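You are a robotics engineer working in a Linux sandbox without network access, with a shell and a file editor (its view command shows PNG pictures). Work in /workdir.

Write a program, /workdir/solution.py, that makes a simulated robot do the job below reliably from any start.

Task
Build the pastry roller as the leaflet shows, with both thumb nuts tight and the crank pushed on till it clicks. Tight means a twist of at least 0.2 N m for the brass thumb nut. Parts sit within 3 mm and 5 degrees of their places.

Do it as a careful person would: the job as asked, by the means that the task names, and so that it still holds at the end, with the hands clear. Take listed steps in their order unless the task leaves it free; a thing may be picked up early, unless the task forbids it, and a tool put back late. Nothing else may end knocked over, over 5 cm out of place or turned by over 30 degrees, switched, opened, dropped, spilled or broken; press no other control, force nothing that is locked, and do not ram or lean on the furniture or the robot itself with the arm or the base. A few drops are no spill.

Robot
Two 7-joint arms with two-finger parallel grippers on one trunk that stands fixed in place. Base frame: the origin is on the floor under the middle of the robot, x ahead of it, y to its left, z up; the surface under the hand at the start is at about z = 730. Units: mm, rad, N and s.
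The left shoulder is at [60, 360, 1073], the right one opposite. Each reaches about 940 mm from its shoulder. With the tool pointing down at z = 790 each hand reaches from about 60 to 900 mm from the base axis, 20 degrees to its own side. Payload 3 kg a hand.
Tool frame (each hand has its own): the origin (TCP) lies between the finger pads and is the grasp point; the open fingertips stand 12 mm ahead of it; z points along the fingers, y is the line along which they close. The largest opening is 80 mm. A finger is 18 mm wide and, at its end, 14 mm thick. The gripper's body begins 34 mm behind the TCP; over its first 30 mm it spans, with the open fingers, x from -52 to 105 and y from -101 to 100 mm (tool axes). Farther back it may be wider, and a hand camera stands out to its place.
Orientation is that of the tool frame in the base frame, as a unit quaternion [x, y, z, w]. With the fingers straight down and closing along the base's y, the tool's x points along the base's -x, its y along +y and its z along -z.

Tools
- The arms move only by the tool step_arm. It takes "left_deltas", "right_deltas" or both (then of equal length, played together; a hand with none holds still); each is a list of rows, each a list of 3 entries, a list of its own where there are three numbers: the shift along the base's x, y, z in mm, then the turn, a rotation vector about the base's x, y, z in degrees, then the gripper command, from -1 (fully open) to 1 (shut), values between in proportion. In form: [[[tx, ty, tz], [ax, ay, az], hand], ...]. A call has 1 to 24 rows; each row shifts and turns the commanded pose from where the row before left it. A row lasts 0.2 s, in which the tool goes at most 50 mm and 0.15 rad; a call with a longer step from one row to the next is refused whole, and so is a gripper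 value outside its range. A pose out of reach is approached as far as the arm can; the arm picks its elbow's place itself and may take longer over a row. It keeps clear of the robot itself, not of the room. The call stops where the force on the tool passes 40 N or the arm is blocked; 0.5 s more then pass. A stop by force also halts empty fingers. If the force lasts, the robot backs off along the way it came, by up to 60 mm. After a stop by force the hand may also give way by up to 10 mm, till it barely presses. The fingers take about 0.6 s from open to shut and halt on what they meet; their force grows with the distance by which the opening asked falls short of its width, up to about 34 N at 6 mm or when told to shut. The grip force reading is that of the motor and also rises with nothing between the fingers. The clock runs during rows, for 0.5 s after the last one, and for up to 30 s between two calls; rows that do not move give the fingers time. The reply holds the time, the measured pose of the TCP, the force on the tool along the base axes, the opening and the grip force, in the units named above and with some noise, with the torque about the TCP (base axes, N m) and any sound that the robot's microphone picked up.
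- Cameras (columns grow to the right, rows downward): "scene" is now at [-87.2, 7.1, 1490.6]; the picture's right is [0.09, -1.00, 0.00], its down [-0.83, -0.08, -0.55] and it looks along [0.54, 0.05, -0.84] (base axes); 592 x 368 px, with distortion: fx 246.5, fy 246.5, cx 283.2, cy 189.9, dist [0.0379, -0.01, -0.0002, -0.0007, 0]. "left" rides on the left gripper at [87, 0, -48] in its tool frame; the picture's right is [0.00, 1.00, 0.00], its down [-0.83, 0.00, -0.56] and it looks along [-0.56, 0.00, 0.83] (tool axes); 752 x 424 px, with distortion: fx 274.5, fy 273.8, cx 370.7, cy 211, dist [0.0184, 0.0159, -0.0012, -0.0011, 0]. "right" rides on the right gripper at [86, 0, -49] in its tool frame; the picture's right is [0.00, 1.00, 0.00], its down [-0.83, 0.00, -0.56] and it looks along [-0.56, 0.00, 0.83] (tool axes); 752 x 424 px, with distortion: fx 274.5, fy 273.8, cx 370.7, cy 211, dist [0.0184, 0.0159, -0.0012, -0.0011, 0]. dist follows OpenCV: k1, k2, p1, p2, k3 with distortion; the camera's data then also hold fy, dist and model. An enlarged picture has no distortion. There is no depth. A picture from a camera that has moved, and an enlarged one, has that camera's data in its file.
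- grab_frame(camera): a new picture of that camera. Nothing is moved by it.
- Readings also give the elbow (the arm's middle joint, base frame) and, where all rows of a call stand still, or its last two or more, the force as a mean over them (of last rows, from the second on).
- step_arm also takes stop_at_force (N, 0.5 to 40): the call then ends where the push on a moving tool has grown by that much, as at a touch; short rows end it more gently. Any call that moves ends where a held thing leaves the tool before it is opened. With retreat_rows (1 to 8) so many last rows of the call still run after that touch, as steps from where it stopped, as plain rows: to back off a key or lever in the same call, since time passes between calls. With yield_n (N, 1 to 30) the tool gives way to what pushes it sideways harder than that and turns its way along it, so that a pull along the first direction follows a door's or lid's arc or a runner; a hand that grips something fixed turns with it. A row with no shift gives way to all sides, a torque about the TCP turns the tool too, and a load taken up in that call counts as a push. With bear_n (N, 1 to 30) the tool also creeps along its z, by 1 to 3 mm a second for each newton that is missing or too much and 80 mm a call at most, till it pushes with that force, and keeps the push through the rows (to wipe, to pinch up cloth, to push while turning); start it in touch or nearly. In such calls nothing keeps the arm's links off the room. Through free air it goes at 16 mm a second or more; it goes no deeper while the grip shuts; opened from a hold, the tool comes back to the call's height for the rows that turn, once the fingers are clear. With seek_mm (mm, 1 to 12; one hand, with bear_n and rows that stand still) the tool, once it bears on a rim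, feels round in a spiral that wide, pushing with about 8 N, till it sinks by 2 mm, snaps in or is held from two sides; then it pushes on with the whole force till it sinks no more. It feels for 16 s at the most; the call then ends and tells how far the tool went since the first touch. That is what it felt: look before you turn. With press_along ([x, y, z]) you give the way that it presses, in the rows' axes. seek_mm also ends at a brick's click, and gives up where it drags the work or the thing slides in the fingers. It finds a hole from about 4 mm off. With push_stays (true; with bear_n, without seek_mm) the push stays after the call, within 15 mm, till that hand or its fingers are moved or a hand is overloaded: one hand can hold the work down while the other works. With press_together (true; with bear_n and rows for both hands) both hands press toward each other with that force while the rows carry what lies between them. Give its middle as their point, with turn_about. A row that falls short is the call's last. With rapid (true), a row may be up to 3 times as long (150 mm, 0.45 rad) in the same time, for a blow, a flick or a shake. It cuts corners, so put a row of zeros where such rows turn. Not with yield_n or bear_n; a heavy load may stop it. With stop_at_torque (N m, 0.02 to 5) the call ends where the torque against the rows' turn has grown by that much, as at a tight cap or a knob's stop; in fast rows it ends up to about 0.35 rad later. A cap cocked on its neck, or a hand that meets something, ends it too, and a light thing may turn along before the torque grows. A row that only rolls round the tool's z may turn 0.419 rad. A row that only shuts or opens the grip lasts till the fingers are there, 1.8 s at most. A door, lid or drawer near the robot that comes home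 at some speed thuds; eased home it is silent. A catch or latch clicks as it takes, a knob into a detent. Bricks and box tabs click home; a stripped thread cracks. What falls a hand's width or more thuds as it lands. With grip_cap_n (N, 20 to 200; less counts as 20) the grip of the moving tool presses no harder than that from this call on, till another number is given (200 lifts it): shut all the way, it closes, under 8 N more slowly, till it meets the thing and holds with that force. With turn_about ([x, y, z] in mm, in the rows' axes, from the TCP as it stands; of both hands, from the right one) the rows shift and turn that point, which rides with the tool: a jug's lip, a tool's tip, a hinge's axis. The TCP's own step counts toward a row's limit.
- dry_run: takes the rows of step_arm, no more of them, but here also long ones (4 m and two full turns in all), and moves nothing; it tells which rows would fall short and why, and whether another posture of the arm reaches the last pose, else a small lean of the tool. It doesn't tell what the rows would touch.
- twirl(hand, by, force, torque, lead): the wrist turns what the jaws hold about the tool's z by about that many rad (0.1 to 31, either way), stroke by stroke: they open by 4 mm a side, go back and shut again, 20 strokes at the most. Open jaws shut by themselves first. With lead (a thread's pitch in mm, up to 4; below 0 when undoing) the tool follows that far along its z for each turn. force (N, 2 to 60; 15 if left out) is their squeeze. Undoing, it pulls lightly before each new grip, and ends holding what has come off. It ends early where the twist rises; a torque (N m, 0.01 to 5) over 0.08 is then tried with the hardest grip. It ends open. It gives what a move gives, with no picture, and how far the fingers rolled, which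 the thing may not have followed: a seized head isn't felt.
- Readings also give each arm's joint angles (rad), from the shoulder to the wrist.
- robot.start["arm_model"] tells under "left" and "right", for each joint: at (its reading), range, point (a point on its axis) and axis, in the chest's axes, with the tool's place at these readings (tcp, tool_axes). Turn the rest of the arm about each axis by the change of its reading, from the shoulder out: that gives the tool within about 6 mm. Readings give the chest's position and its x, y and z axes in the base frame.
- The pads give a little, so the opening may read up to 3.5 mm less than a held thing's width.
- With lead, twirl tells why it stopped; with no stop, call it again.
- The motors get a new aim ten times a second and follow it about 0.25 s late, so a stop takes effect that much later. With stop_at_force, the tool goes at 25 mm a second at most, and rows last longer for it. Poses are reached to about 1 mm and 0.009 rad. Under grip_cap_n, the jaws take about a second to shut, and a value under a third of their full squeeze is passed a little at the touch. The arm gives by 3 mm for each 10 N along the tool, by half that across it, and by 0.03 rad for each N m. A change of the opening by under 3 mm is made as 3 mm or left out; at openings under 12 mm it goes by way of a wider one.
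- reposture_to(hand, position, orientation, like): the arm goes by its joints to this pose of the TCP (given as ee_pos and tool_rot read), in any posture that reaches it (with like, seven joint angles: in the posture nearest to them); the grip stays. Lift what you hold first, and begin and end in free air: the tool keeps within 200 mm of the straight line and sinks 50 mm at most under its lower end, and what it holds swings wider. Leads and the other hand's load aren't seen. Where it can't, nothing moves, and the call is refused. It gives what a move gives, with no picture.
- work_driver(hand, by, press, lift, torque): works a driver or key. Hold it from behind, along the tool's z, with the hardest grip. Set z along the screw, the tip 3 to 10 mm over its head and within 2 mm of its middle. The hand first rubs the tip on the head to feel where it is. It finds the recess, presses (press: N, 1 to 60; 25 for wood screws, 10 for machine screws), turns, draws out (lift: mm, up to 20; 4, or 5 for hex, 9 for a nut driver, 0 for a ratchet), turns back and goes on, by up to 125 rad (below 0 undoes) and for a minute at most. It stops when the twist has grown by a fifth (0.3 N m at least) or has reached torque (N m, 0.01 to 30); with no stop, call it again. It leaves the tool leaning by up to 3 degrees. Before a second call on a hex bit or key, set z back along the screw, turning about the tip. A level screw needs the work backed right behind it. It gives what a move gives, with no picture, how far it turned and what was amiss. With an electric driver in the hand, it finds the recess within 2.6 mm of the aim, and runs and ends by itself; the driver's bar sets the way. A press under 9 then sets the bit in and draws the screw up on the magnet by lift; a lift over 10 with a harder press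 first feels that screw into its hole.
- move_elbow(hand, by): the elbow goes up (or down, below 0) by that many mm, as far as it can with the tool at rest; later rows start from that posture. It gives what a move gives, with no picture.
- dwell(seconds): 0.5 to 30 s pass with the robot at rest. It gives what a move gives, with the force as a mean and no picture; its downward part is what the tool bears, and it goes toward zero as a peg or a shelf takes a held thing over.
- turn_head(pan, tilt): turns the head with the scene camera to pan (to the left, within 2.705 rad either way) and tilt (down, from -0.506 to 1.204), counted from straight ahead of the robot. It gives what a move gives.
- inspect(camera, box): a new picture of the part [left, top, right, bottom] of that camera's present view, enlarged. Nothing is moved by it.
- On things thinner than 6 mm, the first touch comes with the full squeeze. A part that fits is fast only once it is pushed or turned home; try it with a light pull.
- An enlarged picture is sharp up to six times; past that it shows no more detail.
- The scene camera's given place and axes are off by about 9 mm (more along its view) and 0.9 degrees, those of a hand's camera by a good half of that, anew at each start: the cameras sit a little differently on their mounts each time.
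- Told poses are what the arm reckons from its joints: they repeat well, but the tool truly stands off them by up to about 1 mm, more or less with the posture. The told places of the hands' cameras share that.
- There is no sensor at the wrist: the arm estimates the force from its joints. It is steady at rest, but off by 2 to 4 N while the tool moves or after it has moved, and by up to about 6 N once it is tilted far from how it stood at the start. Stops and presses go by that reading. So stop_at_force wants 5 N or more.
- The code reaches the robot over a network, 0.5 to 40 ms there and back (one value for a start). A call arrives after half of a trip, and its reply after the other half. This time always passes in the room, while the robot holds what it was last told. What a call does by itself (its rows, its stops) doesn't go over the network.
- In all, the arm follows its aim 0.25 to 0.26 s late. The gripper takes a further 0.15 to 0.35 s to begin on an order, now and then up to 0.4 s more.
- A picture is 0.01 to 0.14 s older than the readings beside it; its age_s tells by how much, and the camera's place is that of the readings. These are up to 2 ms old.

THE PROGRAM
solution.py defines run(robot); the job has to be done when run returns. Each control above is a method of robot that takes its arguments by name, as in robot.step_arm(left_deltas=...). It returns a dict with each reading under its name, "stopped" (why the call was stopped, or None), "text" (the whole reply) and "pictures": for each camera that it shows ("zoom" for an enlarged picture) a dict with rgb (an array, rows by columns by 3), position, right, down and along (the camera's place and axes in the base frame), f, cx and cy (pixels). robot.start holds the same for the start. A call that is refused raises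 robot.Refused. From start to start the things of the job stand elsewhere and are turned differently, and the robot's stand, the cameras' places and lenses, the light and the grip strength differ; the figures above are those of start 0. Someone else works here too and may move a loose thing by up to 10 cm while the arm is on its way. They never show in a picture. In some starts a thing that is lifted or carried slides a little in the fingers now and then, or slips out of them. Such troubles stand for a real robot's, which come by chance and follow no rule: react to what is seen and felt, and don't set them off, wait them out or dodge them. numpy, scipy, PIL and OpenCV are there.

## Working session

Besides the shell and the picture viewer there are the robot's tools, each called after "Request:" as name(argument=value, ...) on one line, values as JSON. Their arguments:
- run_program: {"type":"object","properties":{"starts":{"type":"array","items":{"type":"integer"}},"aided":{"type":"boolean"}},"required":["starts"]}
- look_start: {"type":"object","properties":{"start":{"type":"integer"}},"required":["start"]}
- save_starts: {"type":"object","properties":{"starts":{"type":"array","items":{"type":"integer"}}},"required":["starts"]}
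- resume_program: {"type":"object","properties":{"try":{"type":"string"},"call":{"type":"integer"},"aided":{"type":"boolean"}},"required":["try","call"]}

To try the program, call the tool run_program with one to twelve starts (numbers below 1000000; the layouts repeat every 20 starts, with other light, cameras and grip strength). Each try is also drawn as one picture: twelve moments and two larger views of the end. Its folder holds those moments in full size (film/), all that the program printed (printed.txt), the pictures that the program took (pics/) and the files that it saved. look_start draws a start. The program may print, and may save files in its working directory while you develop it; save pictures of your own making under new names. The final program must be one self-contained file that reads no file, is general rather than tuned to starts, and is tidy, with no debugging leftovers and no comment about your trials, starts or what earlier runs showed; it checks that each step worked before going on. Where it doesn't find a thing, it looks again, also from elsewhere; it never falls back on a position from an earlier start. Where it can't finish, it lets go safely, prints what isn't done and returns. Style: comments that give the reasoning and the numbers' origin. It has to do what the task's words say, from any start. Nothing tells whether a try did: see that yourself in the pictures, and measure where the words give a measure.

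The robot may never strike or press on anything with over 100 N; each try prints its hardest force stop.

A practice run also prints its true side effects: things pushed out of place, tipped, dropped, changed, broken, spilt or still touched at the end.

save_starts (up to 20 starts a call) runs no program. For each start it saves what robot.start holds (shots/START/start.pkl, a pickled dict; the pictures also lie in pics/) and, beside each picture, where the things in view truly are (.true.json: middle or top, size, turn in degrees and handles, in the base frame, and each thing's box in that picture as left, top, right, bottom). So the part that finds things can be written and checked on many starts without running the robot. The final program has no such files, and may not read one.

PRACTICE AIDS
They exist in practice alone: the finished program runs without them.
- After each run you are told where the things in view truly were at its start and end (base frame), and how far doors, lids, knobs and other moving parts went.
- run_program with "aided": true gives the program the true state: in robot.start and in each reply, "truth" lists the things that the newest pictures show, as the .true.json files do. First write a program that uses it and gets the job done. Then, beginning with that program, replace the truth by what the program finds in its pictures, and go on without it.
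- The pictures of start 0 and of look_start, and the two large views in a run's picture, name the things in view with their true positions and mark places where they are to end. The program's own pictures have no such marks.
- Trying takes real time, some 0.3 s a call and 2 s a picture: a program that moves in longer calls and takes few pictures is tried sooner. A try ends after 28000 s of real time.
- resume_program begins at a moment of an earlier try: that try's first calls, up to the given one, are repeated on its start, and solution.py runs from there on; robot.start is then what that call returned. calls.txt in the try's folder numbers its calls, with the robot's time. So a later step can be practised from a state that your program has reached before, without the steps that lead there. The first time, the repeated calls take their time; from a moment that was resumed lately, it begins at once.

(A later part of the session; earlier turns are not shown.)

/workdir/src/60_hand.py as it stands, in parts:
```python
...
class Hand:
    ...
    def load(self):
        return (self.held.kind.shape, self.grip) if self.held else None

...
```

```bash
cd /workdir && cat src/70_plan.py && cat src/45_world.py && cat dev/x_log.py && cat dev/mk.sh && ls -d tries/* runs/* 2>/dev/null | tail -25; ls
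```

```text
# ---------------------------------------------------------------- the leaflet's steps, and plans for them


class Step:
    """One part's place, in the base's frame.

    places: the poses that count as in place. way: the side from which the part comes in.
    hover: how far out on that side it is clear of the roller. let_go: how far out it may be let go.
    """

    def __init__(self, kind, side, places, hover, let_go, way=Z):
        self.kind, self.name, self.thing, self.done = kind, f"{side} {kind.name}".strip(), None, False
        self.places = np.array([place @ twin for place in places for twin in kind.twins])
        self.hover, self.let_go, self.way = hover, let_go, way
        # A long part hides the base from the camera, so it is lined up from 75 mm nearer the robot.
        self.peek = -75 * X * (kind in (WOOD, STEEL, PLATE))
        self.tried = None       # the hand that last brought a part to it
        self.loose_fit = kind in (NUT, CRANK)       # these rest short of their places till they are made fast

    def outward(self, world):
        return world.base.pose[:3, :3] @ self.way

    def miss(self, pose, world):
        """How far a part is out along its way and off to the side, in mm, and by how many degrees it is askew."""
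        local = inverse(world.base.pose) @ pose
        off = local[:3, 3] - self.places[0, :3, 3]
        axes = [self.kind.axis] if self.kind.axis is not None else [X, Y]
        askew = min(max(angle(local[:3, :3] @ a, place[:3, :3] @ a) for a in axes) for place in self.places)
        return off @ self.way, np.linalg.norm(np.cross(off, self.way)), askew

    def swings(self, world):
        """The poses that the part can have at its place; only the crank has more than one."""
        turns = range(0, 360, 3) if self.kind is CRANK else [0]
        return world.base.pose @ self.places[0] @ np.array([frame(R=turn(Y, degrees)) for degrees in turns])

    def region(self, world):
        """Points that span the room in which the part may be, at its place or on the last 25 mm to it."""
        swings = self.swings(world)[::10]
        return carry(np.vstack([swings, shifted(swings, 25 * self.outward(world))]), self.kind.shape.skin).reshape(-1, 3)

    def sought(self, views, world):
        """The pose, at the place or on the way to it, that fits the pictures best, and the share of its edges there."""
        shape, others, base = self.kind.shape, world.solids(self.thing), world.base.pose
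        place = max(self.swings(world), key=lambda T: explained(shape, T, support(shape, T, views, others, 4), views, others))
        poses = shifted(place, np.arange(0, self.hover - 13, 2.0)[:, None] * self.outward(world))
        pose = max(poses, key=lambda T: support(shape, T, views, others, 2.5))
        trust = np.where(np.r_[self.way, self.way] == 0, (0.7, 0.7, 0.7, 2, 2, 2), 4)
        return fit(shape, pose, views, (3, 2, 1.5), trust, others, base[:3, :3])

    def stages(self, tools, world):
        """Where the tool lines the part up, and its way in."""
        shifts = [self.peek + self.hover * self.way] + [out * self.way for out in span(self.hover, self.let_go, 20)]
        return [shifted(tools, world.base.pose[:3, :3] @ shift) for shift in shifts]


def leaflet_steps():
    """The steps in the leaflet's order; the two of one picture come in either order."""
    over_rods = LONG_ROD + 13

    def blocks(kind, bottom):
        # 15 mm down both rods a block can only slide home; the hand can't follow it there for the rods.
        middle = bottom + kind.shape.skin[:, 2].max()
        return [Step(kind, side, [frame((0, y, middle), turn(Z, 90))], over_rods - bottom, SHORT_ROD - 15 - bottom)
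                for side, y in (("left", 70), ("right", -70))]

    def between(kind, axle):
        return [Step(kind, "", [frame((0, 0, axle))], over_rods + 20 - axle, 1)]

    wood, steel, plate = BASE_TOP + 28, BASE_TOP + 28 + 41.5, BASE_TOP + 28 + 41.5 + 26
    # A nut slips 9 mm over the rod's tip before its thread takes, 11 mm short of the plate.
    nuts = [Step(NUT, side, [frame((x, y, plate + 15.5))], over_rods - plate - 5.5, 12)
            for side, x, y in (("left", -20, 70), ("right", 20, -70))]
    # The crank goes 17.5 mm over the shaft. It is pushed on lying level and then swings down by itself.
    level = [frame((0, -86, steel), turn(Y, side + roll)) for side in (0, 180) for roll in (-20, -10, 0, 10, 20)]
    return [blocks(SEAT, BASE_TOP), between(WOOD, wood), blocks(SPACER, wood), between(STEEL, steel), blocks(COVER, steel),
            [Step(PLATE, "", [frame((0, 0, plate))], over_rods - plate, 1)], nuts, [Step(CRANK, "", level, 26, 4, -Y)]]


class Way:
    """A way to take a thing, and, once planned, the step that it goes to or None if it is only laid elsewhere."""

    BACK = 45       # mm before the grasp, where the hand looks once more

    def __init__(self, hand, thing, grasp, opening, posture, cost):
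        self.hand, self.thing, self.grasp, self.opening, self.posture, self.cost = hand, thing, grasp, opening, posture, cost
        self.step = None


def ways_to_take(hand, thing):
    ways = []
    for width in {g.width for g in thing.kind.grasps}:
        grasps = [g for g in thing.kind.grasps if g.width == width]
        for spare, worse in ((16, 0), (8, 1)):
            if grasps:
                tools = thing.pose @ np.array([g.pose for g in grasps])
                q, cost = hand.straight([backed(tools, d) for d in (Way.BACK, 20, 0)], width + spare, thing)
                ways += [Way(hand, thing, g, width + spare, p, c + g.cost + worse) for g, p, c in zip(grasps, q, cost) if c < np.inf]
                grasps = [g for g, c in zip(grasps, cost) if c == np.inf]
    return ways


def cheapest(hand, tools, costs, openings, stages, without=None, most_lean=Hand.LEAN):
    """Of many tool poses, with costs so far, the best for a straight move: its index, first posture and whole cost."""
    leans = lean_of(tools)
    least = costs + (leans / 25) ** 2
    order = [k for k in least.argsort() if leans[k] < most_lean]
    best = (None, None, np.inf)
    for chunk in (np.array(order[k:k + 96]) for k in range(0, min(len(order), 2000), 96)):
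        if least[chunk[0]] + 1 > best[2]:
            break
        for opening in set(openings[chunk]):
            some = chunk[openings[chunk] == opening]
            q, cost = hand.straight(stages(tools[some]), opening, without)
            k = (cost + costs[some]).argmin()
            if cost[k] + costs[some[k]] < best[2]:
                best = some[k], q[k], cost[k] + costs[some[k]]
    return best


def plan_seating(hand, step, grasps, costs, without=None):
    """The best of these grasps for putting a part in: its index, the part's place, the posture before it, the cost."""
    world, n = hand.world, len(step.places)
    tools = (world.base.pose @ step.places)[None] @ np.array([g.pose for g in grasps])[:, None]
    openings = np.repeat([g.width + 12 for g in grasps], n)
    # A hand that leans by more than 35 degrees has its camera too low or too steep to line the part up.
    k, q, cost = cheapest(hand, tools.reshape(-1, 4, 4), np.repeat(costs, n), openings,
                          lambda T: step.stages(T, world), without, 35)
    return (None, None, None, cost) if k is None else (k // n, step.places[k % n], q, cost)


def free_spots(world, thing):
    """A few roomy spots on the board, well within both arms' reach; the rollers' chocks take up its left end."""
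    radius = thing.kind.shape.radius
    spots = carry(world.board, grid(span(radius - 165, 165 - radius, 25), span(radius - 395, 170 - radius, 25), 0).reshape(-1, 3))
    skins = np.vstack([t.skin[::4] for t in world.things if t is not thing] + world.taken_spots)
    room = np.linalg.norm(spots[:, None, :2] - skins[:, :2], axis=2).min(1) - radius
    cost = np.where(room > 5, 60 / np.clip(room, 5, 100), np.inf) + np.linalg.norm(spots[:, :2] - (500, -150), axis=1) / 200
    chosen = []
    while len(chosen) < 4 and cost.min() < np.inf:
        chosen.append((spots[cost.argmin()], cost.min()))
        cost[np.linalg.norm(spots - chosen[-1][0], axis=1) < 70] = np.inf
    return chosen


def plan_laying(hand, thing, step, grasps, costs):
    """The best of these grasps for laying a thing down as near as can be to how it is built in.

    Returns the grasp's index, the thing's pose, the posture over it and the cost.
    """
    kind, world, lies = thing.kind, hand.world, []
    rests = {(rest @ twin)[2].round(2).tobytes(): rest @ twin for rest, _ in kind.rests for twin in kind.twins}.values()
    for (k, grasp), rest, tilt in itertools.product(enumerate(grasps), rests, (0, -10, 10)):
        # Let go 10 degrees off, a block or a nut still drops on the face that is down.
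        R = turn(rest[:3, :3] @ grasp.pose[:3, 1], tilt) @ rest[:3, :3]
        lean = lean_of(frame(R=R) @ grasp.pose)
        if lean < Hand.LEAN:
            upset = math.degrees(math.acos(np.clip((step.places[:, 2, :3] @ rest[2, :3]).max(), -1, 1)))
            lies.append((costs[k] + upset / 7 + abs(tilt) / 10 + (lean / 25) ** 2, k, R, (lean / 25) ** 2))
    options = []
    for cost, k, R, counted in sorted(lies, key=lambda lie: lie[0]):
        lie = frame(-(kind.shape.skin @ R[2]).min() * Z, R)
        corners = hand_probes(grasps[k].width + 12)
        # Where the fingertips would touch down first, the thing is let go up to 5 mm over the board.
        drop = max(0, Hand.ROOM + 0.2 - carry(lie @ grasps[k].pose, corners)[:, 2].min())
        if drop < 5 and len(options) < 12:
            options.append((cost - counted + drop / 3, k, shifted(lie, drop * Z)))
    options = [(cost + extra, k, frame(spot, turn(Z, yaw)) @ lie)
               for (spot, extra), (cost, k, lie), yaw in itertools.product(free_spots(world, thing), options, range(0, 360, 20))]
    if not options:
        return None, None, None, np.inf
    costs, ks, poses = map(np.array, zip(*options))
    # Turned as it will be built in, it needs the least of the wrist afterwards.
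    costs += 1.5 - np.einsum("aij,bij->ab", poses[:, :3, :3], step.places[:, :3, :3]).max(1) / 2
    tools, openings = poses @ np.array([grasps[k].pose for k in ks]), np.array([grasps[k].width + 12 for k in ks])
    i, q, cost = cheapest(hand, tools, costs, openings, lambda T: [shifted(T, up * Z) for up in (30, 0)], thing)
    return (None, None, None, cost) if i is None else (ks[i], poses[i], q, cost)


def plan(hands, things, steps):
    """The best way to get one of the things into one of the steps, or else nearer to that."""
    direct, ways = [], [ways for thing in things for hand in hands if (ways := ways_to_take(hand, thing))]
    for some, step in itertools.product(ways, steps):
        if step.kind is CRANK:      # only on its hub can it be pushed, and only the right arm is on that side
            some = [w for w in some if w.grasp.cost == 0 and w.hand.side < 0]
        if some:
            k, _, _, cost = plan_seating(some[0].hand, step, [w.grasp for w in some], [w.cost for w in some], some[0].thing)
            if k is not None:
                direct.append((cost, some[k], step))
    if direct:
        _, way, way.step = min(direct, key=lambda d: d[0])
        return way
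    aside = [(*plan_laying(some[0].hand, some[0].thing, steps[0], [w.grasp for w in some], [w.cost for w in some]), some) for some in ways]
    k, _, _, cost, some = min(aside, key=lambda a: a[3], default=(None,) * 5)
    if k is None:
        raise Trouble(f"no hand can get at the {steps[0].kind.name}")
    return some[k]

# ---------------------------------------------------------------- what is known of the bench


class Trouble(Exception):
    """A step didn't work out; it may be tried again."""


class Slip(Trouble):
    """A thing has left the fingers."""


class Thing:
    def __init__(self, kind, pose, built=False):
        self.kind, self.pose, self.built = kind, pose, built
        self.examined = False       # whether its pose comes from a close look

    @property
    def place(self):
        return self.pose[:3, 3]

    @property
    def skin(self):
        return carry(self.pose, self.kind.shape.skin)

    @property
    def solid(self):
        return self.kind.shape, self.pose


class World:
    """The board, the leaflet, the base and every part that lies about or is built in; not those in a hand."""

    def __init__(self):
        self.board = self.leaflet = self.base = None
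        self.things = []
        self.taken_spots = []       # where something unseen was in the way of a thing being laid down
        self.doubts = []            # where a close look showed a thing only poorly
        self.clicked = False        # whether the crank's catch has been heard

    def loose(self, kind=None):
        return [t for t in self.things if not t.built and kind in (None, t.kind)]

    def solids(self, without=None):
        return [t.solid for t in self.things if t is not without]

    def overlaps(self, thing):
        return any(min(shape.distance(carry(inverse(T), thing.skin)).min(),
                       thing.kind.shape.distance(carry(inverse(thing.pose) @ T, shape.skin)).min()) < -3.5 for shape, T in self.solids())

    def move_base(self, pose):
        """What is built in goes with it."""
        change = pose @ inverse(self.base.pose)
        for thing in self.things:
            if thing.built:
                thing.pose = change @ thing.pose

    def inside_board(self, points):
        """How far points are inside the board's edge, seen from above."""
        p = np.abs(carry(inverse(self.board), points))
        return np.minimum(170 - p[..., 0], 400 - p[..., 1])

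    def inside_bench(self, points):
        """The same for the bench, 1150 mm wide with the board in its middle and 35 mm from its front."""
        p = carry(inverse(self.board), points)
        return np.minimum(p[..., 0] + 205, 575 - np.abs(p[..., 1]))

    def ground(self, points, margin=0.0):
        return np.where(self.inside_board(points) > -margin, BOARD_TOP, TABLE)

    def level(self, point):
        """The height of what a thing at this point rests on."""
        on_base = self.base and np.all(np.abs(carry(inverse(self.base.pose), point)[:2]) < (58, 94))
        return BOARD_TOP + BASE_TOP if on_base else float(self.ground(point))

    def off_leaflet(self, points):
        """At most the distance to the leaflet and to the space behind it, where its stand is."""
        p = carry(inverse(self.leaflet), points)
        return np.maximum(np.maximum(-p[..., 0], points[..., 2] - carry(self.leaflet, 297 * Z)[2]), np.abs(p[..., 1]) - 210)

    def off_walls(self, points):
        """The bench stands in a corner, with one wall at its right and one behind it."""
        p = carry(inverse(self.board), points)
        return np.minimum(p[..., 1] + 575, 475 - p[..., 0])

    def off_room(self, points):
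        """Distance to the fixed things; the leaflet and the walls, less well known, count 8 mm nearer."""
        standing = np.minimum(self.off_leaflet(points), self.off_walls(points)) - 8
        return np.minimum(points[..., 2] - self.ground(points, 4), standing)

    def gap(self, tools, opening, without=None, load=None):
        """For each tool pose, the least distance up to 25 mm between the hand or its load and anything but the one thing."""
        solids, probes = hand_solids(opening), carry(tools, hand_probes(opening, load))
        gaps = np.minimum(self.off_room(probes).min(1), 25.0)
        low, high, back = probes.min(1) - 25, probes.max(1) + 25, inverse(tools)
        for shape, T in self.solids(without):
            skin = carry(T, shape.skin)
            for k in np.flatnonzero((gaps > 0) & (low < skin.max(0)).all(1) & (high > skin.min(0)).all(1)):
                near = carry(back[k], skin[((skin > low[k]) & (skin < high[k])).all(1)])
                if len(near):
                    gaps[k] = min(gaps[k], *(s.distance(near).min() for s in solids))
                    if load:
                        gaps[k] = min(gaps[k], load[0].distance(carry(inverse(load[1]), near)).min())
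        return gaps


# ---- development only
import pickle, time, os, sys, traceback
np.set_printoptions(precision=1, suppress=True, linewidth=220)
LOGF = None; CALLS = [0]; JOB = [None]; T0 = time.time(); DEV = dict(ckpt=None, until=None)
def log(*a):
    j = JOB[0]; print(f"{CALLS[0]:4d} {j.left.readings['clock'] if j else 0:5.0f}s {time.time()-T0:5.0f}r", *a, file=LOGF, flush=True)
def f1(v): return np.round(np.asarray(v, float), 1)
_call = Hand.call
def call(self, control, **a):
    F = self.read('ft_force'); held = self.held; at = self.pose
    try: r = _call(self, control, **a)
    except Slip: CALLS[0] += 1; log('   * SLIP', control, self.name, held.kind.name, 'from', f1(at[:3, 3]), 'at', f1(self.read('ee_pos')), 'w', self.read('width')); raise
    except Trouble: log('   * REFUSED', self.name, np.round(self.read('joint angles'), 2).tolist(), np.round(a.get('like', 0), 2).tolist()); raise
    CALLS[0] += 1
    if JOB[0].left.stays and JOB[0].right.stays and control == 'step_arm': log('   press', self.name, f1(self.read('ee_pos')), f1(JOB[0].left.read('ft_force')), f1(JOB[0].right.read('ft_force')))
    if r.get('heard') == 'snap': log('   * before snap', f1(F))
    if r.get('stopped') or r.get('heard'): log('   *', control, self.name, (r.get('stopped') or '')[:110], r.get('heard') or '', f1(self.read('ee_pos')), f1(self.read('ft_force')), r.get('fingers rolled', ''))
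    elif control == 'twirl': log('   twirl', r.get('fingers rolled'), f1(self.read('ee_pos')), f1(self.read('ft_force')))
    return r
Hand.call = call
_pic = Hand.picture; VIEWS = {}
def picture(self, points=None):
    v = _pic(self, points); v.n = CALLS[0]
    VIEWS[v.n] = dict(hand=self.name, tool=self.pose, width=float(self.read('width')), mount=self.mount.copy(), truth=self.readings.get('truth'), drawn=[])
    return v
Hand.picture = picture
def remember(views, shape, T):
    name = next((k.name for k in PARTS + [BASE] if k.shape is shape), None)
    for v in views:
        if name and hasattr(v, 'n'): VIEWS[v.n]['drawn'].append((name, T.copy()))
def wrap(owner, name, after=None, before=None):
    f = getattr(owner, name) if owner else globals()[name]
    def g(*a, **k):
        b = before(*a, **k) if before else None
        try: r = f(*a, **k)
        except Trouble as e:
            if not getattr(e, 'seen', 0): e.seen = 1; log('!! TROUBLE in', name, e)
            raise
        if after: after(r, b, *a, **k)
        return r
    if owner: setattr(owner, name, g)
    else: globals()[name] = g
LAST = {}
def _fit(r, b, shape, T, views, *a, **k): LAST['e'] = r[1]; LAST['best'] = max(LAST.get('best', 0), r[1]); LAST['n'] = LAST.get('n', 0) + 1; LAST['v'] = views
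wrap(None, 'fit', _fit)
def reset(): LAST.update(best=0, n=0)
def d6(a, b): g = gap_between(a, b); return f"{f1(g[:3])} {f1(np.degrees(g[3:]))}"
wrap(None, 'calibrate', lambda r, b, *a: log('calibrate', f1(r[0][:3, 3]), f"yaw {heading(r[0][:3,0]):.1f} tilt {angle(r[0][:3,2],Z):.2f} edges {r[1]:.2f}"))
def _loc(r, b, kind, seed, radius, views, *a):
    if radius == 12: remember(views, kind.shape, r[0]); log('  locate', kind.name, f1(r[0][:3, 3]), f"tilt {angle(r[0][:3,2],Z):.0f} edges {r[1]:.2f}", [v.n for v in views])
wrap(None, 'locate', _loc)
wrap(None, 'follow_base', lambda r, b, views, w, *a: (remember(views, BASE.shape, w.base.pose), log('  base', d6(b, w.base.pose), f"edges {LAST['e']:.2f}")), lambda views, w, *a: w.base.pose.copy())
wrap(Hand, 'look_at_load', lambda r, b, h, *a: (remember([r], h.held.kind.shape, h.pose @ h.grip), log('  load', d6(b, h.grip), f"edges {LAST['best']:.2f} fits {LAST['n']} w {h.read('width')}")), lambda h, *a: (reset(), h.grip.copy())[1])
wrap(Step, 'sought', lambda r, b, s, views, w: (remember(views, s.kind.shape, r[0]), log('  sought', s.name, f1(s.miss(r[0], w)), f"edges {r[1]:.2f}", [v.n for v in views], f"hangs {angle(r[0][:3,0],-Z):.1f}" if s.kind is CRANK else '')))
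wrap(None, 'plan', lambda r, b, *a: log('plan', r.thing.kind.name, f1(r.thing.place), r.hand.name, f"w {r.grasp.width} lean {lean_of(r.thing.pose @ r.grasp.pose):.0f} cost {r.cost:.1f} ->", r.step.name if r.step else 'ASIDE'))
wrap(Job, 'survey', lambda r, b, j: log('survey', '; '.join(f"{t.kind.name[:6]} {t.place.round().astype(int)}" + (f" tilt {angle(t.pose[:3,2],Z):.0f}" if t.pose[2,2] < .99 else '') for t in j.world.loose())))
def _tk(r, b, j, way): log('  taken', f"w {way.hand.read('width')} look edges {LAST['e']:.2f}")
wrap(Job, 'take', _tk)
wrap(Job, 'slide_in', lambda r, b, j, h, s, p: log('  slide_in', r, 'miss', f1(s.miss(h.pose @ h.grip, j.world)), 'F', f1(h.read('ft_force'))))
wrap(Job, 'lay_down', lambda r, b, j, h, s: log('  laid', f1(j.world.things[-1].place)))
for _n in ('examine', 'seat', 'confirm', 'tighten', 'click_on', 'press', 'fasten', 'brace', 'get_bearings'): wrap(Job, _n)
def snapshot(j):
    w = j.world; K = PARTS + [BASE]
    return dict(board=w.board, leaflet=w.leaflet, things=[(K.index(t.kind), t.pose, t.built, t.examined) for t in w.things], surveys=j.surveys,
                steps=[[(s.done, w.things.index(s.thing) if s.thing in w.things else None) for s in g] for g in j.groups],
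                hands=[dict(mount=h.mount.copy(), aim=h.aim, opening=h.opening, camera=h.camera, failed=list(h.shunned), q=h.read('joint angles')) for h in j.hands], calls=CALLS[0])
def restore(j, c):
    w = j.world; K = PARTS + [BASE]; w.board, w.leaflet = c['board'], c['leaflet']; w.things = []
    for k, P, b, e in c['things']: t = Thing(K[k], P, b); t.examined = e; w.things.append(t)
    w.base = w.things[0]; j.surveys = c['surveys']; CALLS[0] = c['calls']
    for g, cg in zip(j.groups, c['steps']):
        for s, (d, i) in zip(g, cg): s.done, s.thing = d, None if i is None else w.things[i]
    for h, ch in zip(j.hands, c['hands']): h.mount[:] = ch['mount']; h.aim, h.opening, h.camera, h.shunned = ch['aim'], ch['opening'], ch['camera'], ch['failed']
CK = {}
class Halt(Exception): pass
def _adv(j, steps):
    CK[CALLS[0]] = snapshot(j); log('== ckpt', steps[0].kind.name)
    if DEV['until'] and steps[0].kind.name == DEV['until']: raise Halt()
wrap(Job, 'advance', None, _adv)
_advance = Job.advance
def advance(j, steps):
    try: _advance(j, steps)
    except (Trouble, Halt): raise
    except Exception: log('CRASH', traceback.format_exc()); raise Trouble('crash')
Job.advance = advance
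_finish = Job.finish
def finish(j):
    s = j.groups[-1][0]
    if s.done:
        for k in range(3):
            s.sought([j.right.picture(s.region(j.world))], j.world); j.right.call('dwell', seconds=2.3)
    _finish(j)
Job.finish = finish
_run = run
def run(robot):
    global LOGF
    global HOLDING; HOLDING = int(abs(robot.start['pictures']['scene']['position'][0])*10) % 3 == 0; print('HOLDING', HOLDING)
    LOGF = open('log.txt', 'w'); init = Job.__init__; start = robot.start
    if DEV['ckpt']:
        D = pickle.load(open(DEV['ckpt'][0], 'rb')); c = D['ck'][DEV['ckpt'][1]]
        class R:
            Refused = robot.Refused; start = {**D['start'], **{k: v for k, v in robot.start.items() if k != 'pictures'}}
            def __getattr__(s, n): return getattr(robot, n)
        start = D['start']; real = R()
        def init2(self, r):
            init(self, r); restore(self, c); JOB[0] = self
        Job.__init__ = init2; Job.get_bearings = lambda *a: None; Job.rise = lambda *a: None
    else:
        real = robot
        def init2(self, r): init(self, r); JOB[0] = self
        Job.__init__ = init2
    try: _run(real)
    except Halt: print('halted')
    except Exception: log(traceback.format_exc()); raise
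    finally:
        log('end'); pickle.dump(dict(ck=CK, views=VIEWS, start=dict(start)), open('dev.pkl', 'wb'))
#!/bin/bash
# mk.sh [run call [until]] : development build, optionally from a checkpoint
cd /workdir; python dev/build.py 99 dev/x_log.py
if [ -n "$1" ]; then d=$(ls -d /workdir/runs/$1* | head -1); echo "DEV['ckpt']=('$d/dev.pkl',$2)" >> solution.py; fi
if [ -n "$3" ]; then echo "DEV['until']='$3'" >> solution.py; fi
runs/025_start32
runs/025_start36
runs/025_start37
runs/025_start39
runs/025_start40
runs/025_start44
runs/026_start48
runs/026_start49
runs/026_start50
runs/026_start52
runs/026_start57
runs/026_start58
runs/026_start59
runs/026_start60
runs/026_start64
runs/027_start61
runs/027_start62
runs/027_start63
runs/027_start65
runs/027_start66
runs/027_start67
runs/027_start71
runs/027_start73
runs/027_start74
runs/027_start75
dev
pics
runs
shots
solution.py
src
start0
```

```bash
cd /workdir && cat dev/press.py; python dev/press.py 027_start65 027_start67 2>&1 | cut -c1-330 | head -40; ls shots | head -30; python - <<'E'
import json,glob
f=sorted(glob.glob('/workdir/shots/*/pics/*scene*.true.json'))[0]
d=json.load(open(f))
for t in (d if isinstance(d,list) else d.get('things',d)):
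    if 'crank' in json.dumps(t): print(json.dumps(t)[:900])
E
```

```text
import re,sys,glob,numpy as np
for r in sys.argv[1:]:
  for f in sorted(glob.glob(f'/workdir/runs/{r}*/log.txt')):
    seq=[]; head=''; top=0; print('##',f.split('/')[-2])
    def flush(end):
        if seq: print(head,' '.join(f'{y-seq[0][0]:.1f}:{F:.0f}' for y,F in seq if F>6),end)
        seq.clear()
    for l in open(f):
        if ' taken ' in l: flush(''); head=l.split()[0]+' w'+l.split('w ')[1].split()[0]; top=0
        m=re.search(r'press (left|right) (.*)',l)
        if m:
            v=[float(x) for x in re.findall(r'-?\d+\.\d*',m[2])]
            top=max(top,v[4])
            if m[1]=='right' and v[4]>top-2.5 and -v[7]>2: seq.append((v[1],-v[7]))
        if 'before snap' in l: flush('SNAP'); top=99
    flush('')
## 027_start65
427 w21.3 -0.1:8 -0.2:11 0.0:13 0.2:12 0.9:14 1.5:16 1.6:15 2.3:17 2.8:17 3.1:17 3.4:20 3.4:21 3.5:23 3.5:26 3.5:23 
522 w21.3 0.0:7 0.0:8 0.0:8 0.1:10 0.3:12 1.0:10 1.6:12 2.3:12 3.1:14 3.8:14 4.1:14 5.0:14 5.1:17 5.1:17 5.3:18 5.0:21 5.1:21 
619 w21.3 0.1:6 0.1:10 0.2:10 0.3:12 0.3:15 0.3:18 0.5:17 0.6:20 0.7:22 0.7:22 
705 w21.3 -0.2:7 -0.3:10 -1.2:12 -1.2:15 -1.1:17 -1.1:20 -1.1:20 -0.6:21 1.0:21 1.0:21 2.0:21 2.9:21 3.0:22 3.1:24 3.0:22 
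799 w21.2 0.1:6 0.2:9 0.3:11 1.0:11 1.1:13 1.7:11 2.0:12 2.5:14 2.6:14 2.8:16 3.0:19 3.1:19 3.7:20 4.0:21 4.0:22 4.0:20 
891 w21.3 0.7:8 0.8:10 0.7:10 0.7:13 0.8:15 0.9:18 0.8:18 0.6:21 1.0:21 1.9:22 2.8:21 4.0:20 5.9:24 SNAP
988 w21.3 0.1:6 -0.1:6 0.0:8 0.0:11 -0.1:14 -0.1:16 0.2:18 0.0:19 0.1:20 0.1:22 0.6:22 1.7:22 2.8:20 3.2:20 3.2:23 3.3:26 3.3:26 3.6:27 SNAP
1086 w21.3 0.0:8 -0.1:10 0.0:12 -0.1:15 -0.2:15 -0.2:17 -0.2:20 0.2:21 1.2:21 2.2:21 3.1:21 3.6:22 3.6:23 3.7:26 3.7:28 3.7:26 
1181 w21.3 0.7:8 0.7:8 0.7:11 0.7:14 0.7:16 0.7:19 0.7:19 0.9:21 0.8:19 
1270 w21.3 0.0:8 -0.5:8 -0.4:10 -0.9:14 -0.7:17 -1.0:18 -0.8:19 -0.1:20 1.5:20 1.6:20 2.4:20 2.7:22 2.7:22 
1367 w21.3 0.0:7 -0.4:8 -0.4:10 -1.1:13 -1.0:15 -0.3:15 0.1:14 0.9:16 1.6:15 1.7:18 2.3:20 2.8:20 3.1:21 3.2:24 SNAP
1463 w21.3 0.1:7 0.1:9 0.2:12 0.2:12 0.4:14 0.9:16 1.3:17 1.3:17 1.6:19 1.8:20 1.8:22 1.9:25 
1552 w21.3 1.5:7 1.5:10 1.5:12 1.1:15 1.4:16 2.3:15 2.8:15 3.5:15 3.6:18 3.5:18 3.7:20 4.1:22 4.1:23 4.2:25 
1649 w21.3 0.2:6 0.2:9 0.3:11 0.3:14 0.3:14 0.4:16 0.7:19 1.1:18 2.8:17 2.9:19 2.9:22 2.9:24 SNAP
## 027_start67
490 w21.2 0.0:8 0.1:10 0.1:12 0.1:15 0.3:18 0.7:18 1.0:20 1.5:20 2.4:21 2.9:21 3.8:22 4.0:25 
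0
1
10
11
12
13
14
15
16
17
18
19
2
3
4
5
6
7
8
9
{"name": "roller crank", "centre": [321.0, -291.0, 749.0], "size": [75.0, 22.0, 66.0], "yaw": 0.0, "tilt": 90, "foot_top_z": [738.0, 760.0], "box": [370, 207, 390, 228]}
```

```bash
cd /workdir && cat src/10_geometry.py | sed -n 1,206p; cat src/50_arm.py; cat dev/mock.py; cat /tmp/t3.py
```

```text
import contextlib
import itertools
import math

import cv2
import numpy as np
from scipy.spatial.transform import Rotation

# ---------------------------------------------------------------- frames

X, Y, Z = np.eye(3)


def unit(v):
    return v / np.linalg.norm(v, axis=-1, keepdims=True)


def spin(rotvec):
    return cv2.Rodrigues(np.asarray(rotvec, float))[0]


def turn(axis, degrees):
    return spin(np.asarray(axis) * math.radians(degrees))


def rotvec(R):
    return Rotation.from_matrix(R).as_rotvec()


def angle(a, b):
    """Degrees between two directions."""
    return math.degrees(math.atan2(np.linalg.norm(np.cross(a, b)), np.dot(a, b)))


def frame(p=(0, 0, 0), R=np.eye(3)):
    T = np.eye(4)
    T[:3, :3], T[:3, 3] = R, p
    return T


def inverse(T):
    return np.linalg.inv(T)


def carry(T, points):
    """Points moved by a pose; a stack of poses gives a stack of results."""
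    shift = T[:3, 3] if T.ndim == 2 else T[:, None, :3, 3]
    return np.asarray(points, float) @ np.swapaxes(T[..., :3, :3], -1, -2) + shift


def shifted(T, by):
    """A pose moved without turning; stacks of poses or of shifts give a stack."""
    by = np.asarray(by, float)
    out = T + np.zeros(by.shape[:-1] + (4, 4))
    out[..., :3, 3] += by
    return out


def backed(tools, by):
    """Tools drawn back along their fingers."""
    return shifted(tools, -by * tools[..., :3, 2])


def lean_of(tools):
    """Degrees by which tools point away from straight down."""
    return np.degrees(np.arccos(np.clip(-tools[..., 2, 2], -1, 1)))


def downward(yaw, lean=0.0):
    """A tool that points down; a lean above 0 raises the side with the camera."""
    return turn(Z, yaw) @ turn(Y, lean) @ np.diag([-1.0, 1.0, -1.0])


def heading(v):
    return math.degrees(math.atan2(v[1], v[0]))


def span(a, b, step):
    """Evenly spaced values from a to b, both ends included, at most a step apart."""
    return np.linspace(a, b, max(2, math.ceil(np.linalg.norm(np.subtract(b, a)) / step) + 1))


# ---------------------------------------------------------------- solids


class Box:
    def __init__(self, x, y, z):
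        self.low, self.high = np.array([x, y, z], float).T

    def distance(self, p):
        d = np.abs(p - (self.low + self.high) / 2) - (self.high - self.low) / 2
        return np.linalg.norm(np.maximum(d, 0), axis=-1) + np.minimum(d.max(-1), 0)

    def hides(self, p, ray):
        """Whether the solid lies between each point p and p + ray."""
        ray = np.where(np.abs(ray) < 1e-9, 1e-9, ray)
        a, b = (self.low + 0.1 - p) / ray, (self.high - 0.1 - p) / ray
        return np.maximum(np.minimum(a, b).max(1), 0) < np.minimum(np.maximum(a, b).min(1), 1)

    def corners(self):
        return np.array(list(itertools.product(*zip(self.low, self.high))))

    def edges(self, step):
        return [line(a, b, step) for a, b in itertools.combinations(self.corners(), 2) if np.count_nonzero(a - b) == 1]

    def skin(self, step):
        grid = np.array(list(itertools.product(*(span(a, b, step) for a, b in zip(self.low, self.high)))))
        return grid[self.distance(grid) > -1e-6]


class Cylinder:
    """Runs along coordinate axis number k, through the point at, from ends[0] to ends[1]."""

    def __init__(self, k, at, radius, ends):
        self.k, self.radius, self.ends = k, radius, sorted(ends)
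        self.axis = np.eye(3)[k]
        self.at = np.array(at, float) * (1 - self.axis)

    def distance(self, p):
        d = np.stack([np.linalg.norm((p - self.at) * (1 - self.axis), axis=-1) - self.radius,
                      np.maximum(self.ends[0] - p[..., self.k], p[..., self.k] - self.ends[1])], -1)
        return np.linalg.norm(np.maximum(d, 0), axis=-1) + np.minimum(d.max(-1), 0)

    def hides(self, p, ray):
        o, d = (p - self.at) * (1 - self.axis), ray * (1 - self.axis)
        a, b = (d * d).sum(1) + 1e-9, (o * d).sum(1)
        root = np.sqrt(np.maximum(b * b - a * ((o * o).sum(1) - (self.radius - 0.1) ** 2), 0))
        along = np.where(np.abs(ray[:, self.k]) < 1e-9, 1e-9, ray[:, self.k])
        s, t = (self.ends[0] + 0.1 - p[:, self.k]) / along, (self.ends[1] - 0.1 - p[:, self.k]) / along
        enter = np.maximum(np.maximum((-b - root) / a, np.minimum(s, t)), 0)
        return enter < np.minimum(np.minimum((root - b) / a, np.maximum(s, t)), 1)

    def rim(self, where, step, radius=None):
        return circle(self.at + where * self.axis, self.k, radius or self.radius, step)

    def edges(self, step):
        return [self.rim(end, step) for end in self.ends]

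    def outline(self, eye, step):
        """The two lines along which the eye sees the round side end."""
        out = (eye - self.at) * (1 - self.axis)
        cos = self.radius / max(np.linalg.norm(out), self.radius + 1e-6)
        out = unit(out + 1e-9 * (1 - self.axis))
        feet = [self.at + self.radius * (cos * out + s * math.sqrt(1 - cos ** 2) * np.cross(self.axis, out)) for s in (-1, 1)]
        return [line(f + self.ends[0] * self.axis, f + self.ends[1] * self.axis, step) for f in feet]

    def skin(self, step):
        return np.vstack([self.rim(where, step)[:, :3] for where in span(*self.ends, step)])


def line(a, b, step):
    """Rows of point and tangent along a straight edge."""
    a, b = np.array(a, float), np.array(b, float)
    n = max(1, round(np.linalg.norm(b - a) / step))
    return np.hstack([a + np.outer((np.arange(n) + 0.5) / n, b - a), np.tile(unit(b - a), (n, 1))])


def circle(centre, k, radius, step):
    u, v = np.eye(3)[(k + 1) % 3], np.eye(3)[(k + 2) % 3]
    t = np.linspace(0, 2 * np.pi, 4 * max(3, round(np.pi * radius / step / 2)), endpoint=False)[:, None]
    return np.hstack([centre + radius * (np.cos(t) * u + np.sin(t) * v), np.cos(t) * v - np.sin(t) * u])


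class Shape:
    """Solids less cuts, with the edges that a camera sees of them; marks are further edges."""

    def __init__(self, solids, cuts=(), marks=(), step=2.0):
        self.solids, self.cuts, self.step = list(solids), list(cuts), step
        sharp = np.vstack([e for s in self.solids + self.cuts for e in s.edges(step)])
        self.sharp = np.vstack([sharp[np.abs(self.distance(sharp[:, :3])) < 0.05], *marks])
        self.skin = np.vstack([s.skin(max(5.0, 1.5 * step)) for s in self.solids])
        self.radius = np.linalg.norm(self.skin, axis=1).max()

    def distance(self, p):
        d = np.min([s.distance(p) for s in self.solids], 0)
        return np.max([d] + [-c.distance(p) for c in self.cuts], 0)

    def hides(self, p, eye):
        return np.any([s.hides(p, eye - p) for s in self.solids], 0)

    def seen_from(self, eye):
        round_sides = [e for s in self.solids if isinstance(s, Cylinder) for e in s.outline(eye, self.step)]
        edges = np.vstack([self.sharp, *round_sides])
        return edges[~self.hides(edges[:, :3], eye)]


def hidden_by(solids, points, eye):
    """Which points these shapes, each with its pose, hide from the eye."""
    out = np.zeros(len(points), bool)
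    for shape, T in solids:
        back = inverse(T)
        out |= shape.hides(carry(back, points), carry(back, eye))
    return out


class Assembly:
    """Shapes with their poses, seen as one. Those after the first have some play, so fewer of their points count."""

    def __init__(self, solids):
        self.solids = solids

    def seen_from(self, eye):
        seen = [(shape.seen_from(carry(inverse(T), eye))[::3 if k else 1], T) for k, (shape, T) in enumerate(self.solids)]
        edges = np.vstack([np.hstack([carry(T, e[:, :3]), e[:, 3:] @ T[:3, :3].T]) for e, T in seen])
        return edges[~hidden_by(self.solids, edges[:, :3], eye)]


# ---------------------------------------------------------------- the arms' kinematics


class Arm:
    """Postures of one arm, worked out from the model that the robot tells.

    Of the many postures for a tool pose only one is used: that with joints 3 and 5 nearest to zero,
    which keeps the elbow upright and so away from the wall and the other arm.
    """

    STIFF = np.diag([0, 0, 1.0, 0, 1.0, 0, 0])
    # Balls around the links and their housings: foot, column, shoulder, upper arm, elbow, forearm (two),
    # wrist (two, side by side), last link (two) and hand.
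    RADII = np.array([90, 70, 115, 80, 105, 80, 85, 62, 62, 60, 60, 105.0])

    def __init__(self, model, chest):
        self.at = np.array(model["at"])
        self.low, self.high = np.array(model["range"]).T
        self.points = carry(chest, model["point"])
        self.axes = unit(np.array(model["axis"]) @ chest[:3, :3].T)
        self.tool = chest @ frame(model["tcp"], Rotation.from_matrix(np.transpose(model["tool_axes"])).as_matrix())
        self.shoulder = self.points[0]

    def forward(self, q):
        """For a stack of postures: the tool's poses, and a point and the direction of each joint's axis."""
        T, points, axes = np.tile(np.eye(4), (len(q), 1, 1)), [], []
        for point, axis, change in zip(self.points, self.axes, (q - self.at).T[..., None, None]):
            points.append(T[:, :3, :3] @ point + T[:, :3, 3])
            axes.append(T[:, :3, :3] @ axis)
            K = np.zeros((4, 4))
            K[:3] = np.column_stack([np.cross(np.eye(3), axis), np.cross(point, axis)])
            T = T @ (np.eye(4) + np.sin(change) * K + (1 - np.cos(change)) * (K @ K))
        return T @ self.tool, np.stack(points, 1), np.stack(axes, 1)

    def solve(self, tools):
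        """The posture for each tool pose, and how far in rad it stays from the joints' ends (below 0: none)."""
        out = tools[:, :3, 3] - 207 * tools[:, :3, 2] - self.shoulder       # the wrist is 207 mm behind the TCP
        q = np.tile([0, 0.2, 0, 2.1, 0, 0.84, 0], (len(tools), 1))
        q[:, 0] = np.arctan2(out[:, 1], out[:, 0]) * np.sign(self.axes[0, 2])
        now, _, axes = self.forward(q)
        x = tools[:, :3, 0]
        q[:, 6] = np.arctan2((np.cross(now[:, :3, 0], x) * axes[:, 6]).sum(1), (now[:, :3, 0] * x).sum(1))
        q, reached = self.approach(q, tools, self.STIFF)
        q[:, 6] = (q[:, 6] - self.low[6]) % (2 * np.pi) + self.low[6]
        return q, self.slack(q, reached)

    def follow(self, q, tools):
        """Where short straight moves take the joints: the robot then turns them as little as it can."""
        q, reached = self.approach(q, tools, np.zeros((7, 7)))
        return q, self.slack(q, reached)

    def slack(self, q, reached):
        return np.where(reached, np.minimum(q - self.low, self.high - q).min(1), -1.0)

    def approach(self, q, tools, stiff):
        for _ in range(30):
            now, points, axes = self.forward(q)
            # Lengths count in units of 300 mm, about a link, so that they weigh like the angles.
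            miss = np.hstack([(tools - now)[:, :3, 3] / 300, rotvec(tools[:, :3, :3] @ now[:, :3, :3].transpose(0, 2, 1))])
            J = np.concatenate([np.cross(axes, now[:, None, :3, 3] - points) / 300, axes], 2)
            step = np.linalg.solve(J @ J.transpose(0, 2, 1) + 1e-4 * (stiff + np.eye(7)),
                                   J @ miss[..., None] - 1e-4 * (q @ stiff)[..., None])[..., 0]
            q = q + step / np.maximum(1, np.abs(step).max(1, keepdims=True) / 0.25)
            if np.abs(step).max() < 1e-3:
                break
        return q, np.abs(miss).max(1) < 2e-3

    def balls(self, q):
        tools, points, axes = self.forward(q)
        shoulder, elbow, wrist = (points[:, k] for k in (0, 3, 5))
        tip, along = tools[:, :3, 3], tools[:, :3, 2]
        return np.stack([shoulder - 270 * Z, shoulder - 140 * Z, shoulder, (shoulder + elbow) / 2, elbow,
                         (2 * elbow + wrist) / 3, (elbow + 2 * wrist) / 3, wrist - 70 * axes[:, 5], wrist + 70 * axes[:, 5],
                         tip - 245 * along, tip - 155 * along, tip - 70 * along], 1)
exec(open('/workdir/dev/tr.py').read().split("if __name__")[0])
class Mock:
    """Kinematic stand-in: moves happen at once, pictures are grey."""
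    class Refused(Exception): pass
    def __init__(s,start): s.start=start; s.job=None; s.verbose=True
    def state(s,h,q):
        T=h.arm.forward(np.array(q)[None])[0][0]
        return {f'{h.name}_joint angles':list(q),f'{h.name}_ee_pos':T[:3,3],f'{h.name}_tool_rot':Rotation.from_matrix(T[:3,:3]).as_quat(),'stopped':None}
    def reposture_to(s,hand,position,orientation,like):
        h=getattr(s.job,hand); q=np.array(like)
        if s.verbose: print('  repost',hand,np.round(position),q.round(2),'armgap %.0f'%h.arm_gap(span(h.read('joint angles'),q,0.03)).min())
        return s.state(h,q)
    def inspect(s,camera,box):
        if s.verbose: print('  picture',camera)
        return dict(pictures=dict(zoom=s.start['pictures'][camera]))
def job_at(t,n):
    m=Mock(t.D['start']); j=Job(m); m.job=j; c=t.D['ck'][n]; w=j.world; K=PARTS+[BASE]; w.board,w.leaflet=c['board'],c['leaflet']
    for k,P,b,e in c['things']: x=Thing(K[k],P,b); x.examined=e; w.things.append(x)
    w.base=w.things[0]
    for g,cg in zip(j.groups,c['steps']):
        for s,(d,i) in zip(g,cg): s.done,s.thing=d,None if i is None else w.things[i]
    for h,ch in zip(j.hands,c['hands']):
        h.mount[:]=ch['mount']; h.aim,h.opening=ch['aim'],ch['opening']; h.readings.update(m.state(h,h.arm.solve(h.aim[None])[0][0]))
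    return j
def _step(s,left_deltas=None,right_deltas=None,**k):
    h=s.job.left if left_deltas else s.job.right; rows=left_deltas or right_deltas; T=h.pose
    for a,b,g in rows: T=nudged(T,np.r_[a,np.radians(b)])
    q=h.arm.follow(h.read('joint angles')[None],T[None])[0][0]
    if s.verbose: print('  step',h.name,T[:3,3].round(1),k)
    return {**s.state(h,q),f'{h.name}_width':max(40*(1-g),20 if h.held else 0)}
Mock.step_arm=_step
exec(open('/workdir/dev/mock.py').read())
for name in ['026_start60','026_start59','026_start49','026_start57','026_start64','026_start58']:
    t=Try(name); n=sorted(t.D['ck'])[-2]; j=job_at(t,n); j.left.robot.verbose=False
    step=j.groups[-1][0]; w=j.world
    for x in w.loose(): w.things.remove(x)
    P=min(step.swings(w),key=lambda T:T[2,0]); step.thing=Thing(CRANK,shifted(P,4*step.outward(w)),True); w.things.append(step.thing)
    try: j.fasten(step)
    except Trouble as e: print(name,e)
    j.finish()
t=Try('026_start50'); w=t.world(707); st=leaflet_steps()[-1][0]
for n in (706,707,709):
    P,e=st.sought([t.view(n)],w); print(n,st.miss(P,w),e,angle(P[:3,0],-Z))
w=t.world(223); th=w.loose(STEEL)[0]; print(locate(STEEL,th.place,12,[t.view(221),t.view(223)],w,th))
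```

```bash
cd /workdir && cat dev/build.py dev/ed.py dev/lg.sh; sed -n 1,60p dev/tr.py; grep -h " taken " runs/027_start6[256]/log.txt | awk '{print $6}' | sort -n | uniq -c | tr '\n' ';'; W=200 bash dev/lg.sh 027_start62 | grep -v ckpt | tail -22
```

```text
import glob,sys
def core(upto='99'):
    return ''.join(open(f).read()+'\n' for f in sorted(glob.glob('/workdir/src/*.py')) if f.split('/')[-1][:2]<=upto)
if __name__=='__main__':
    upto=sys.argv[1] if len(sys.argv)>1 else '99'
    s=core(upto)+''.join(open(f).read() for f in sys.argv[2:])
    open('/workdir/solution.py','w').write(s.rstrip()+'\n'); compile(s,'solution.py','exec'); print(len(s.splitlines()),'lines')
def sub(p,a,b):
    p='/workdir/src/'+p if not p.startswith(('/','dev')) else p
    s=open(p).read(); assert s.count(a)==1,(p,a,s.count(a)); open(p,'w').write(s.replace(a,b))
#!/bin/bash
# short log: lg.sh run [from] [to]
awk -v a=${2:-0} -v b=${3:-99999} '$1+0>=a && $1+0<=b' /workdir/runs/$1*/log.txt | sed -E 's/ +[0-9]+s +[0-9]+r / /; s/the force on the tool changed by as much as was asked; the commanded pose now/FEEL/; s/ block//g; s/bronze seat/bronze/; s/white spacer/white/; s/black cover/black/; s/ +/ /g; s/\[ /[/g; s/ \]/]/g' | cut -c1-${W:-170}
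import sys,pickle,glob,time,json
sys.path.insert(0,'/workdir/dev')
from build import core
exec(core('99'))
np.set_printoptions(precision=2,suppress=True,linewidth=200)
KINDS={k.name:k for k in PARTS+[BASE]}
class Try:
    def __init__(s,name):
        s.dir=glob.glob(f'/workdir/runs/{name}*')[0]; s.D=pickle.load(open(s.dir+'/dev.pkl','rb')); s.V=s.D['views']
        s.off=0
        fs=sorted(glob.glob(s.dir+'/pics/*_zoom.png'),key=lambda f:int(f.split('/')[-1].split('_')[0])); s.files=dict(zip(sorted(s.V),fs[-len(s.V):]))
    def view(s,n,mount=None):
        f=s.files[n]; j=json.load(open(f[:-3]+'json')); d=s.V[n]
        j['rgb']=cv2.imread(f)[...,::-1]; j.setdefault('f',j.get('fx'))
        v=View(j,d['mount'].copy() if mount is None else mount,[(Shape(hand_solids(d['width'])[:7],step=50.0),d['tool'])]); v.n=n; v.tool=d['tool']; v.drawn=[(KINDS[k],T) for k,T in d['drawn']]; v.hand=d['hand']
        return v
    def world(s,n):
        c=s.D['ck'][max(k for k in s.D['ck'] if k<=n)]; w=World(); w.board,w.leaflet=c['board'],c['leaflet']; K=PARTS+[BASE]
        w.things=[Thing(K[k],P,b) for k,P,b,e in c['things']]; w.base=w.things[0]; return w
def draw(view,items,up=1,col=(0,0,255)):
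    im=cv2.resize(view.rgb.astype(np.uint8),None,fx=up,fy=up,interpolation=cv2.INTER_CUBIC)
    for s,T in items:
        _,uv,_=view.edges_of(s,T,[i for i in items if i[1] is not T])
        for u,v in (uv+.5)*up-.5: cv2.circle(im,(int(u*16),int(v*16)),14,col,-1,cv2.LINE_AA,4)
    return im
def save(ims,cols,out='/tmp/a.png',width=None):
    if width: ims=[cv2.resize(i,(width,round(i.shape[0]*width/i.shape[1])),interpolation=cv2.INTER_AREA) for i in ims]
    h=max(i.shape[0] for i in ims); ims=[np.pad(i,((0,h-i.shape[0]),(0,0),(0,0))) for i in ims]
    ims=list(ims)+[np.zeros_like(ims[0])]*(-len(ims)%cols)
    cv2.imwrite(out,np.vstack([np.hstack(ims[i:i+cols]) for i in range(0,len(ims),cols)])[...,::-1])
if __name__=='__main__':
    t=Try(sys.argv[1]); ims=[]
    for n in sys.argv[2:]:
        v=t.view(int(n.rstrip('r'))); im=draw(v,[] if n.endswith('r') else [(k.shape,T) for k,T in v.drawn]); cv2.putText(im,n,(5,20),0,0.7,(255,255,0),2); ims.append(im)
    save(ims,2 if len(ims)<=6 else 3,width=752 if len(ims)<=6 else 500)
      1 6.2;      2 13.6;      1 13.8;      1 16.6;      6 17.7;      6 17.8;      4 17.9;      1 20.7;      3 21.2;     14 21.3;      1 24.5;      1 24.6;      1 24.7;      3 24.8;      1 25.1;      1 25.3;      2 39.3;      2 39.4;      2 39.5;      2 58.0; 819 base [-0.5 -1. 0.6] [-0.1 -0.3 -0.5] edges 0.61
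 819 survey 
 823 sought crank [-0.7 0.2 0.3] edges 0.15 [821, 823] hangs 7.3
 823 !! TROUBLE in advance no crank was found
 862 base [0.8 1. 0.2] [0.2 0.2 0.3] edges 0.56
 862 survey crank [482 -73 765] tilt 14
 862 !! TROUBLE in plan no hand can get at the crank
 867 locate crank [482. -64.4 751.9] tilt 15 edges 0.20 [865, 867]
 867 !! TROUBLE in examine the crank isn't seen clearly where it was
 889 base [-0.8 -1.1 -0.] [-0.1 -0.2 -0.5] edges 0.62
 889 survey 
 893 sought crank [-0.7 0.5 0.4] edges 0.15 [891, 893] hangs 6.9
 893 !! TROUBLE in advance no crank was found
 932 base [0.3 1.1 -0.5] [0.2 0.3 0.7] edges 0.60
 932 survey 
 937 sought crank [-0.2 0.7 0.9] edges 0.17 [935, 937] hangs 6.0
 937 !! TROUBLE in advance no crank was found
 959 base [-0.8 -1.1 0.1] [-0.2 -0.2 -0.6] edges 0.62
 959 survey 
 963 sought crank [1.1 0.2 2.9] edges 0.21 [961, 963] hangs 1.7
 963 !! TROUBLE in advance no crank was found
 964 end
```

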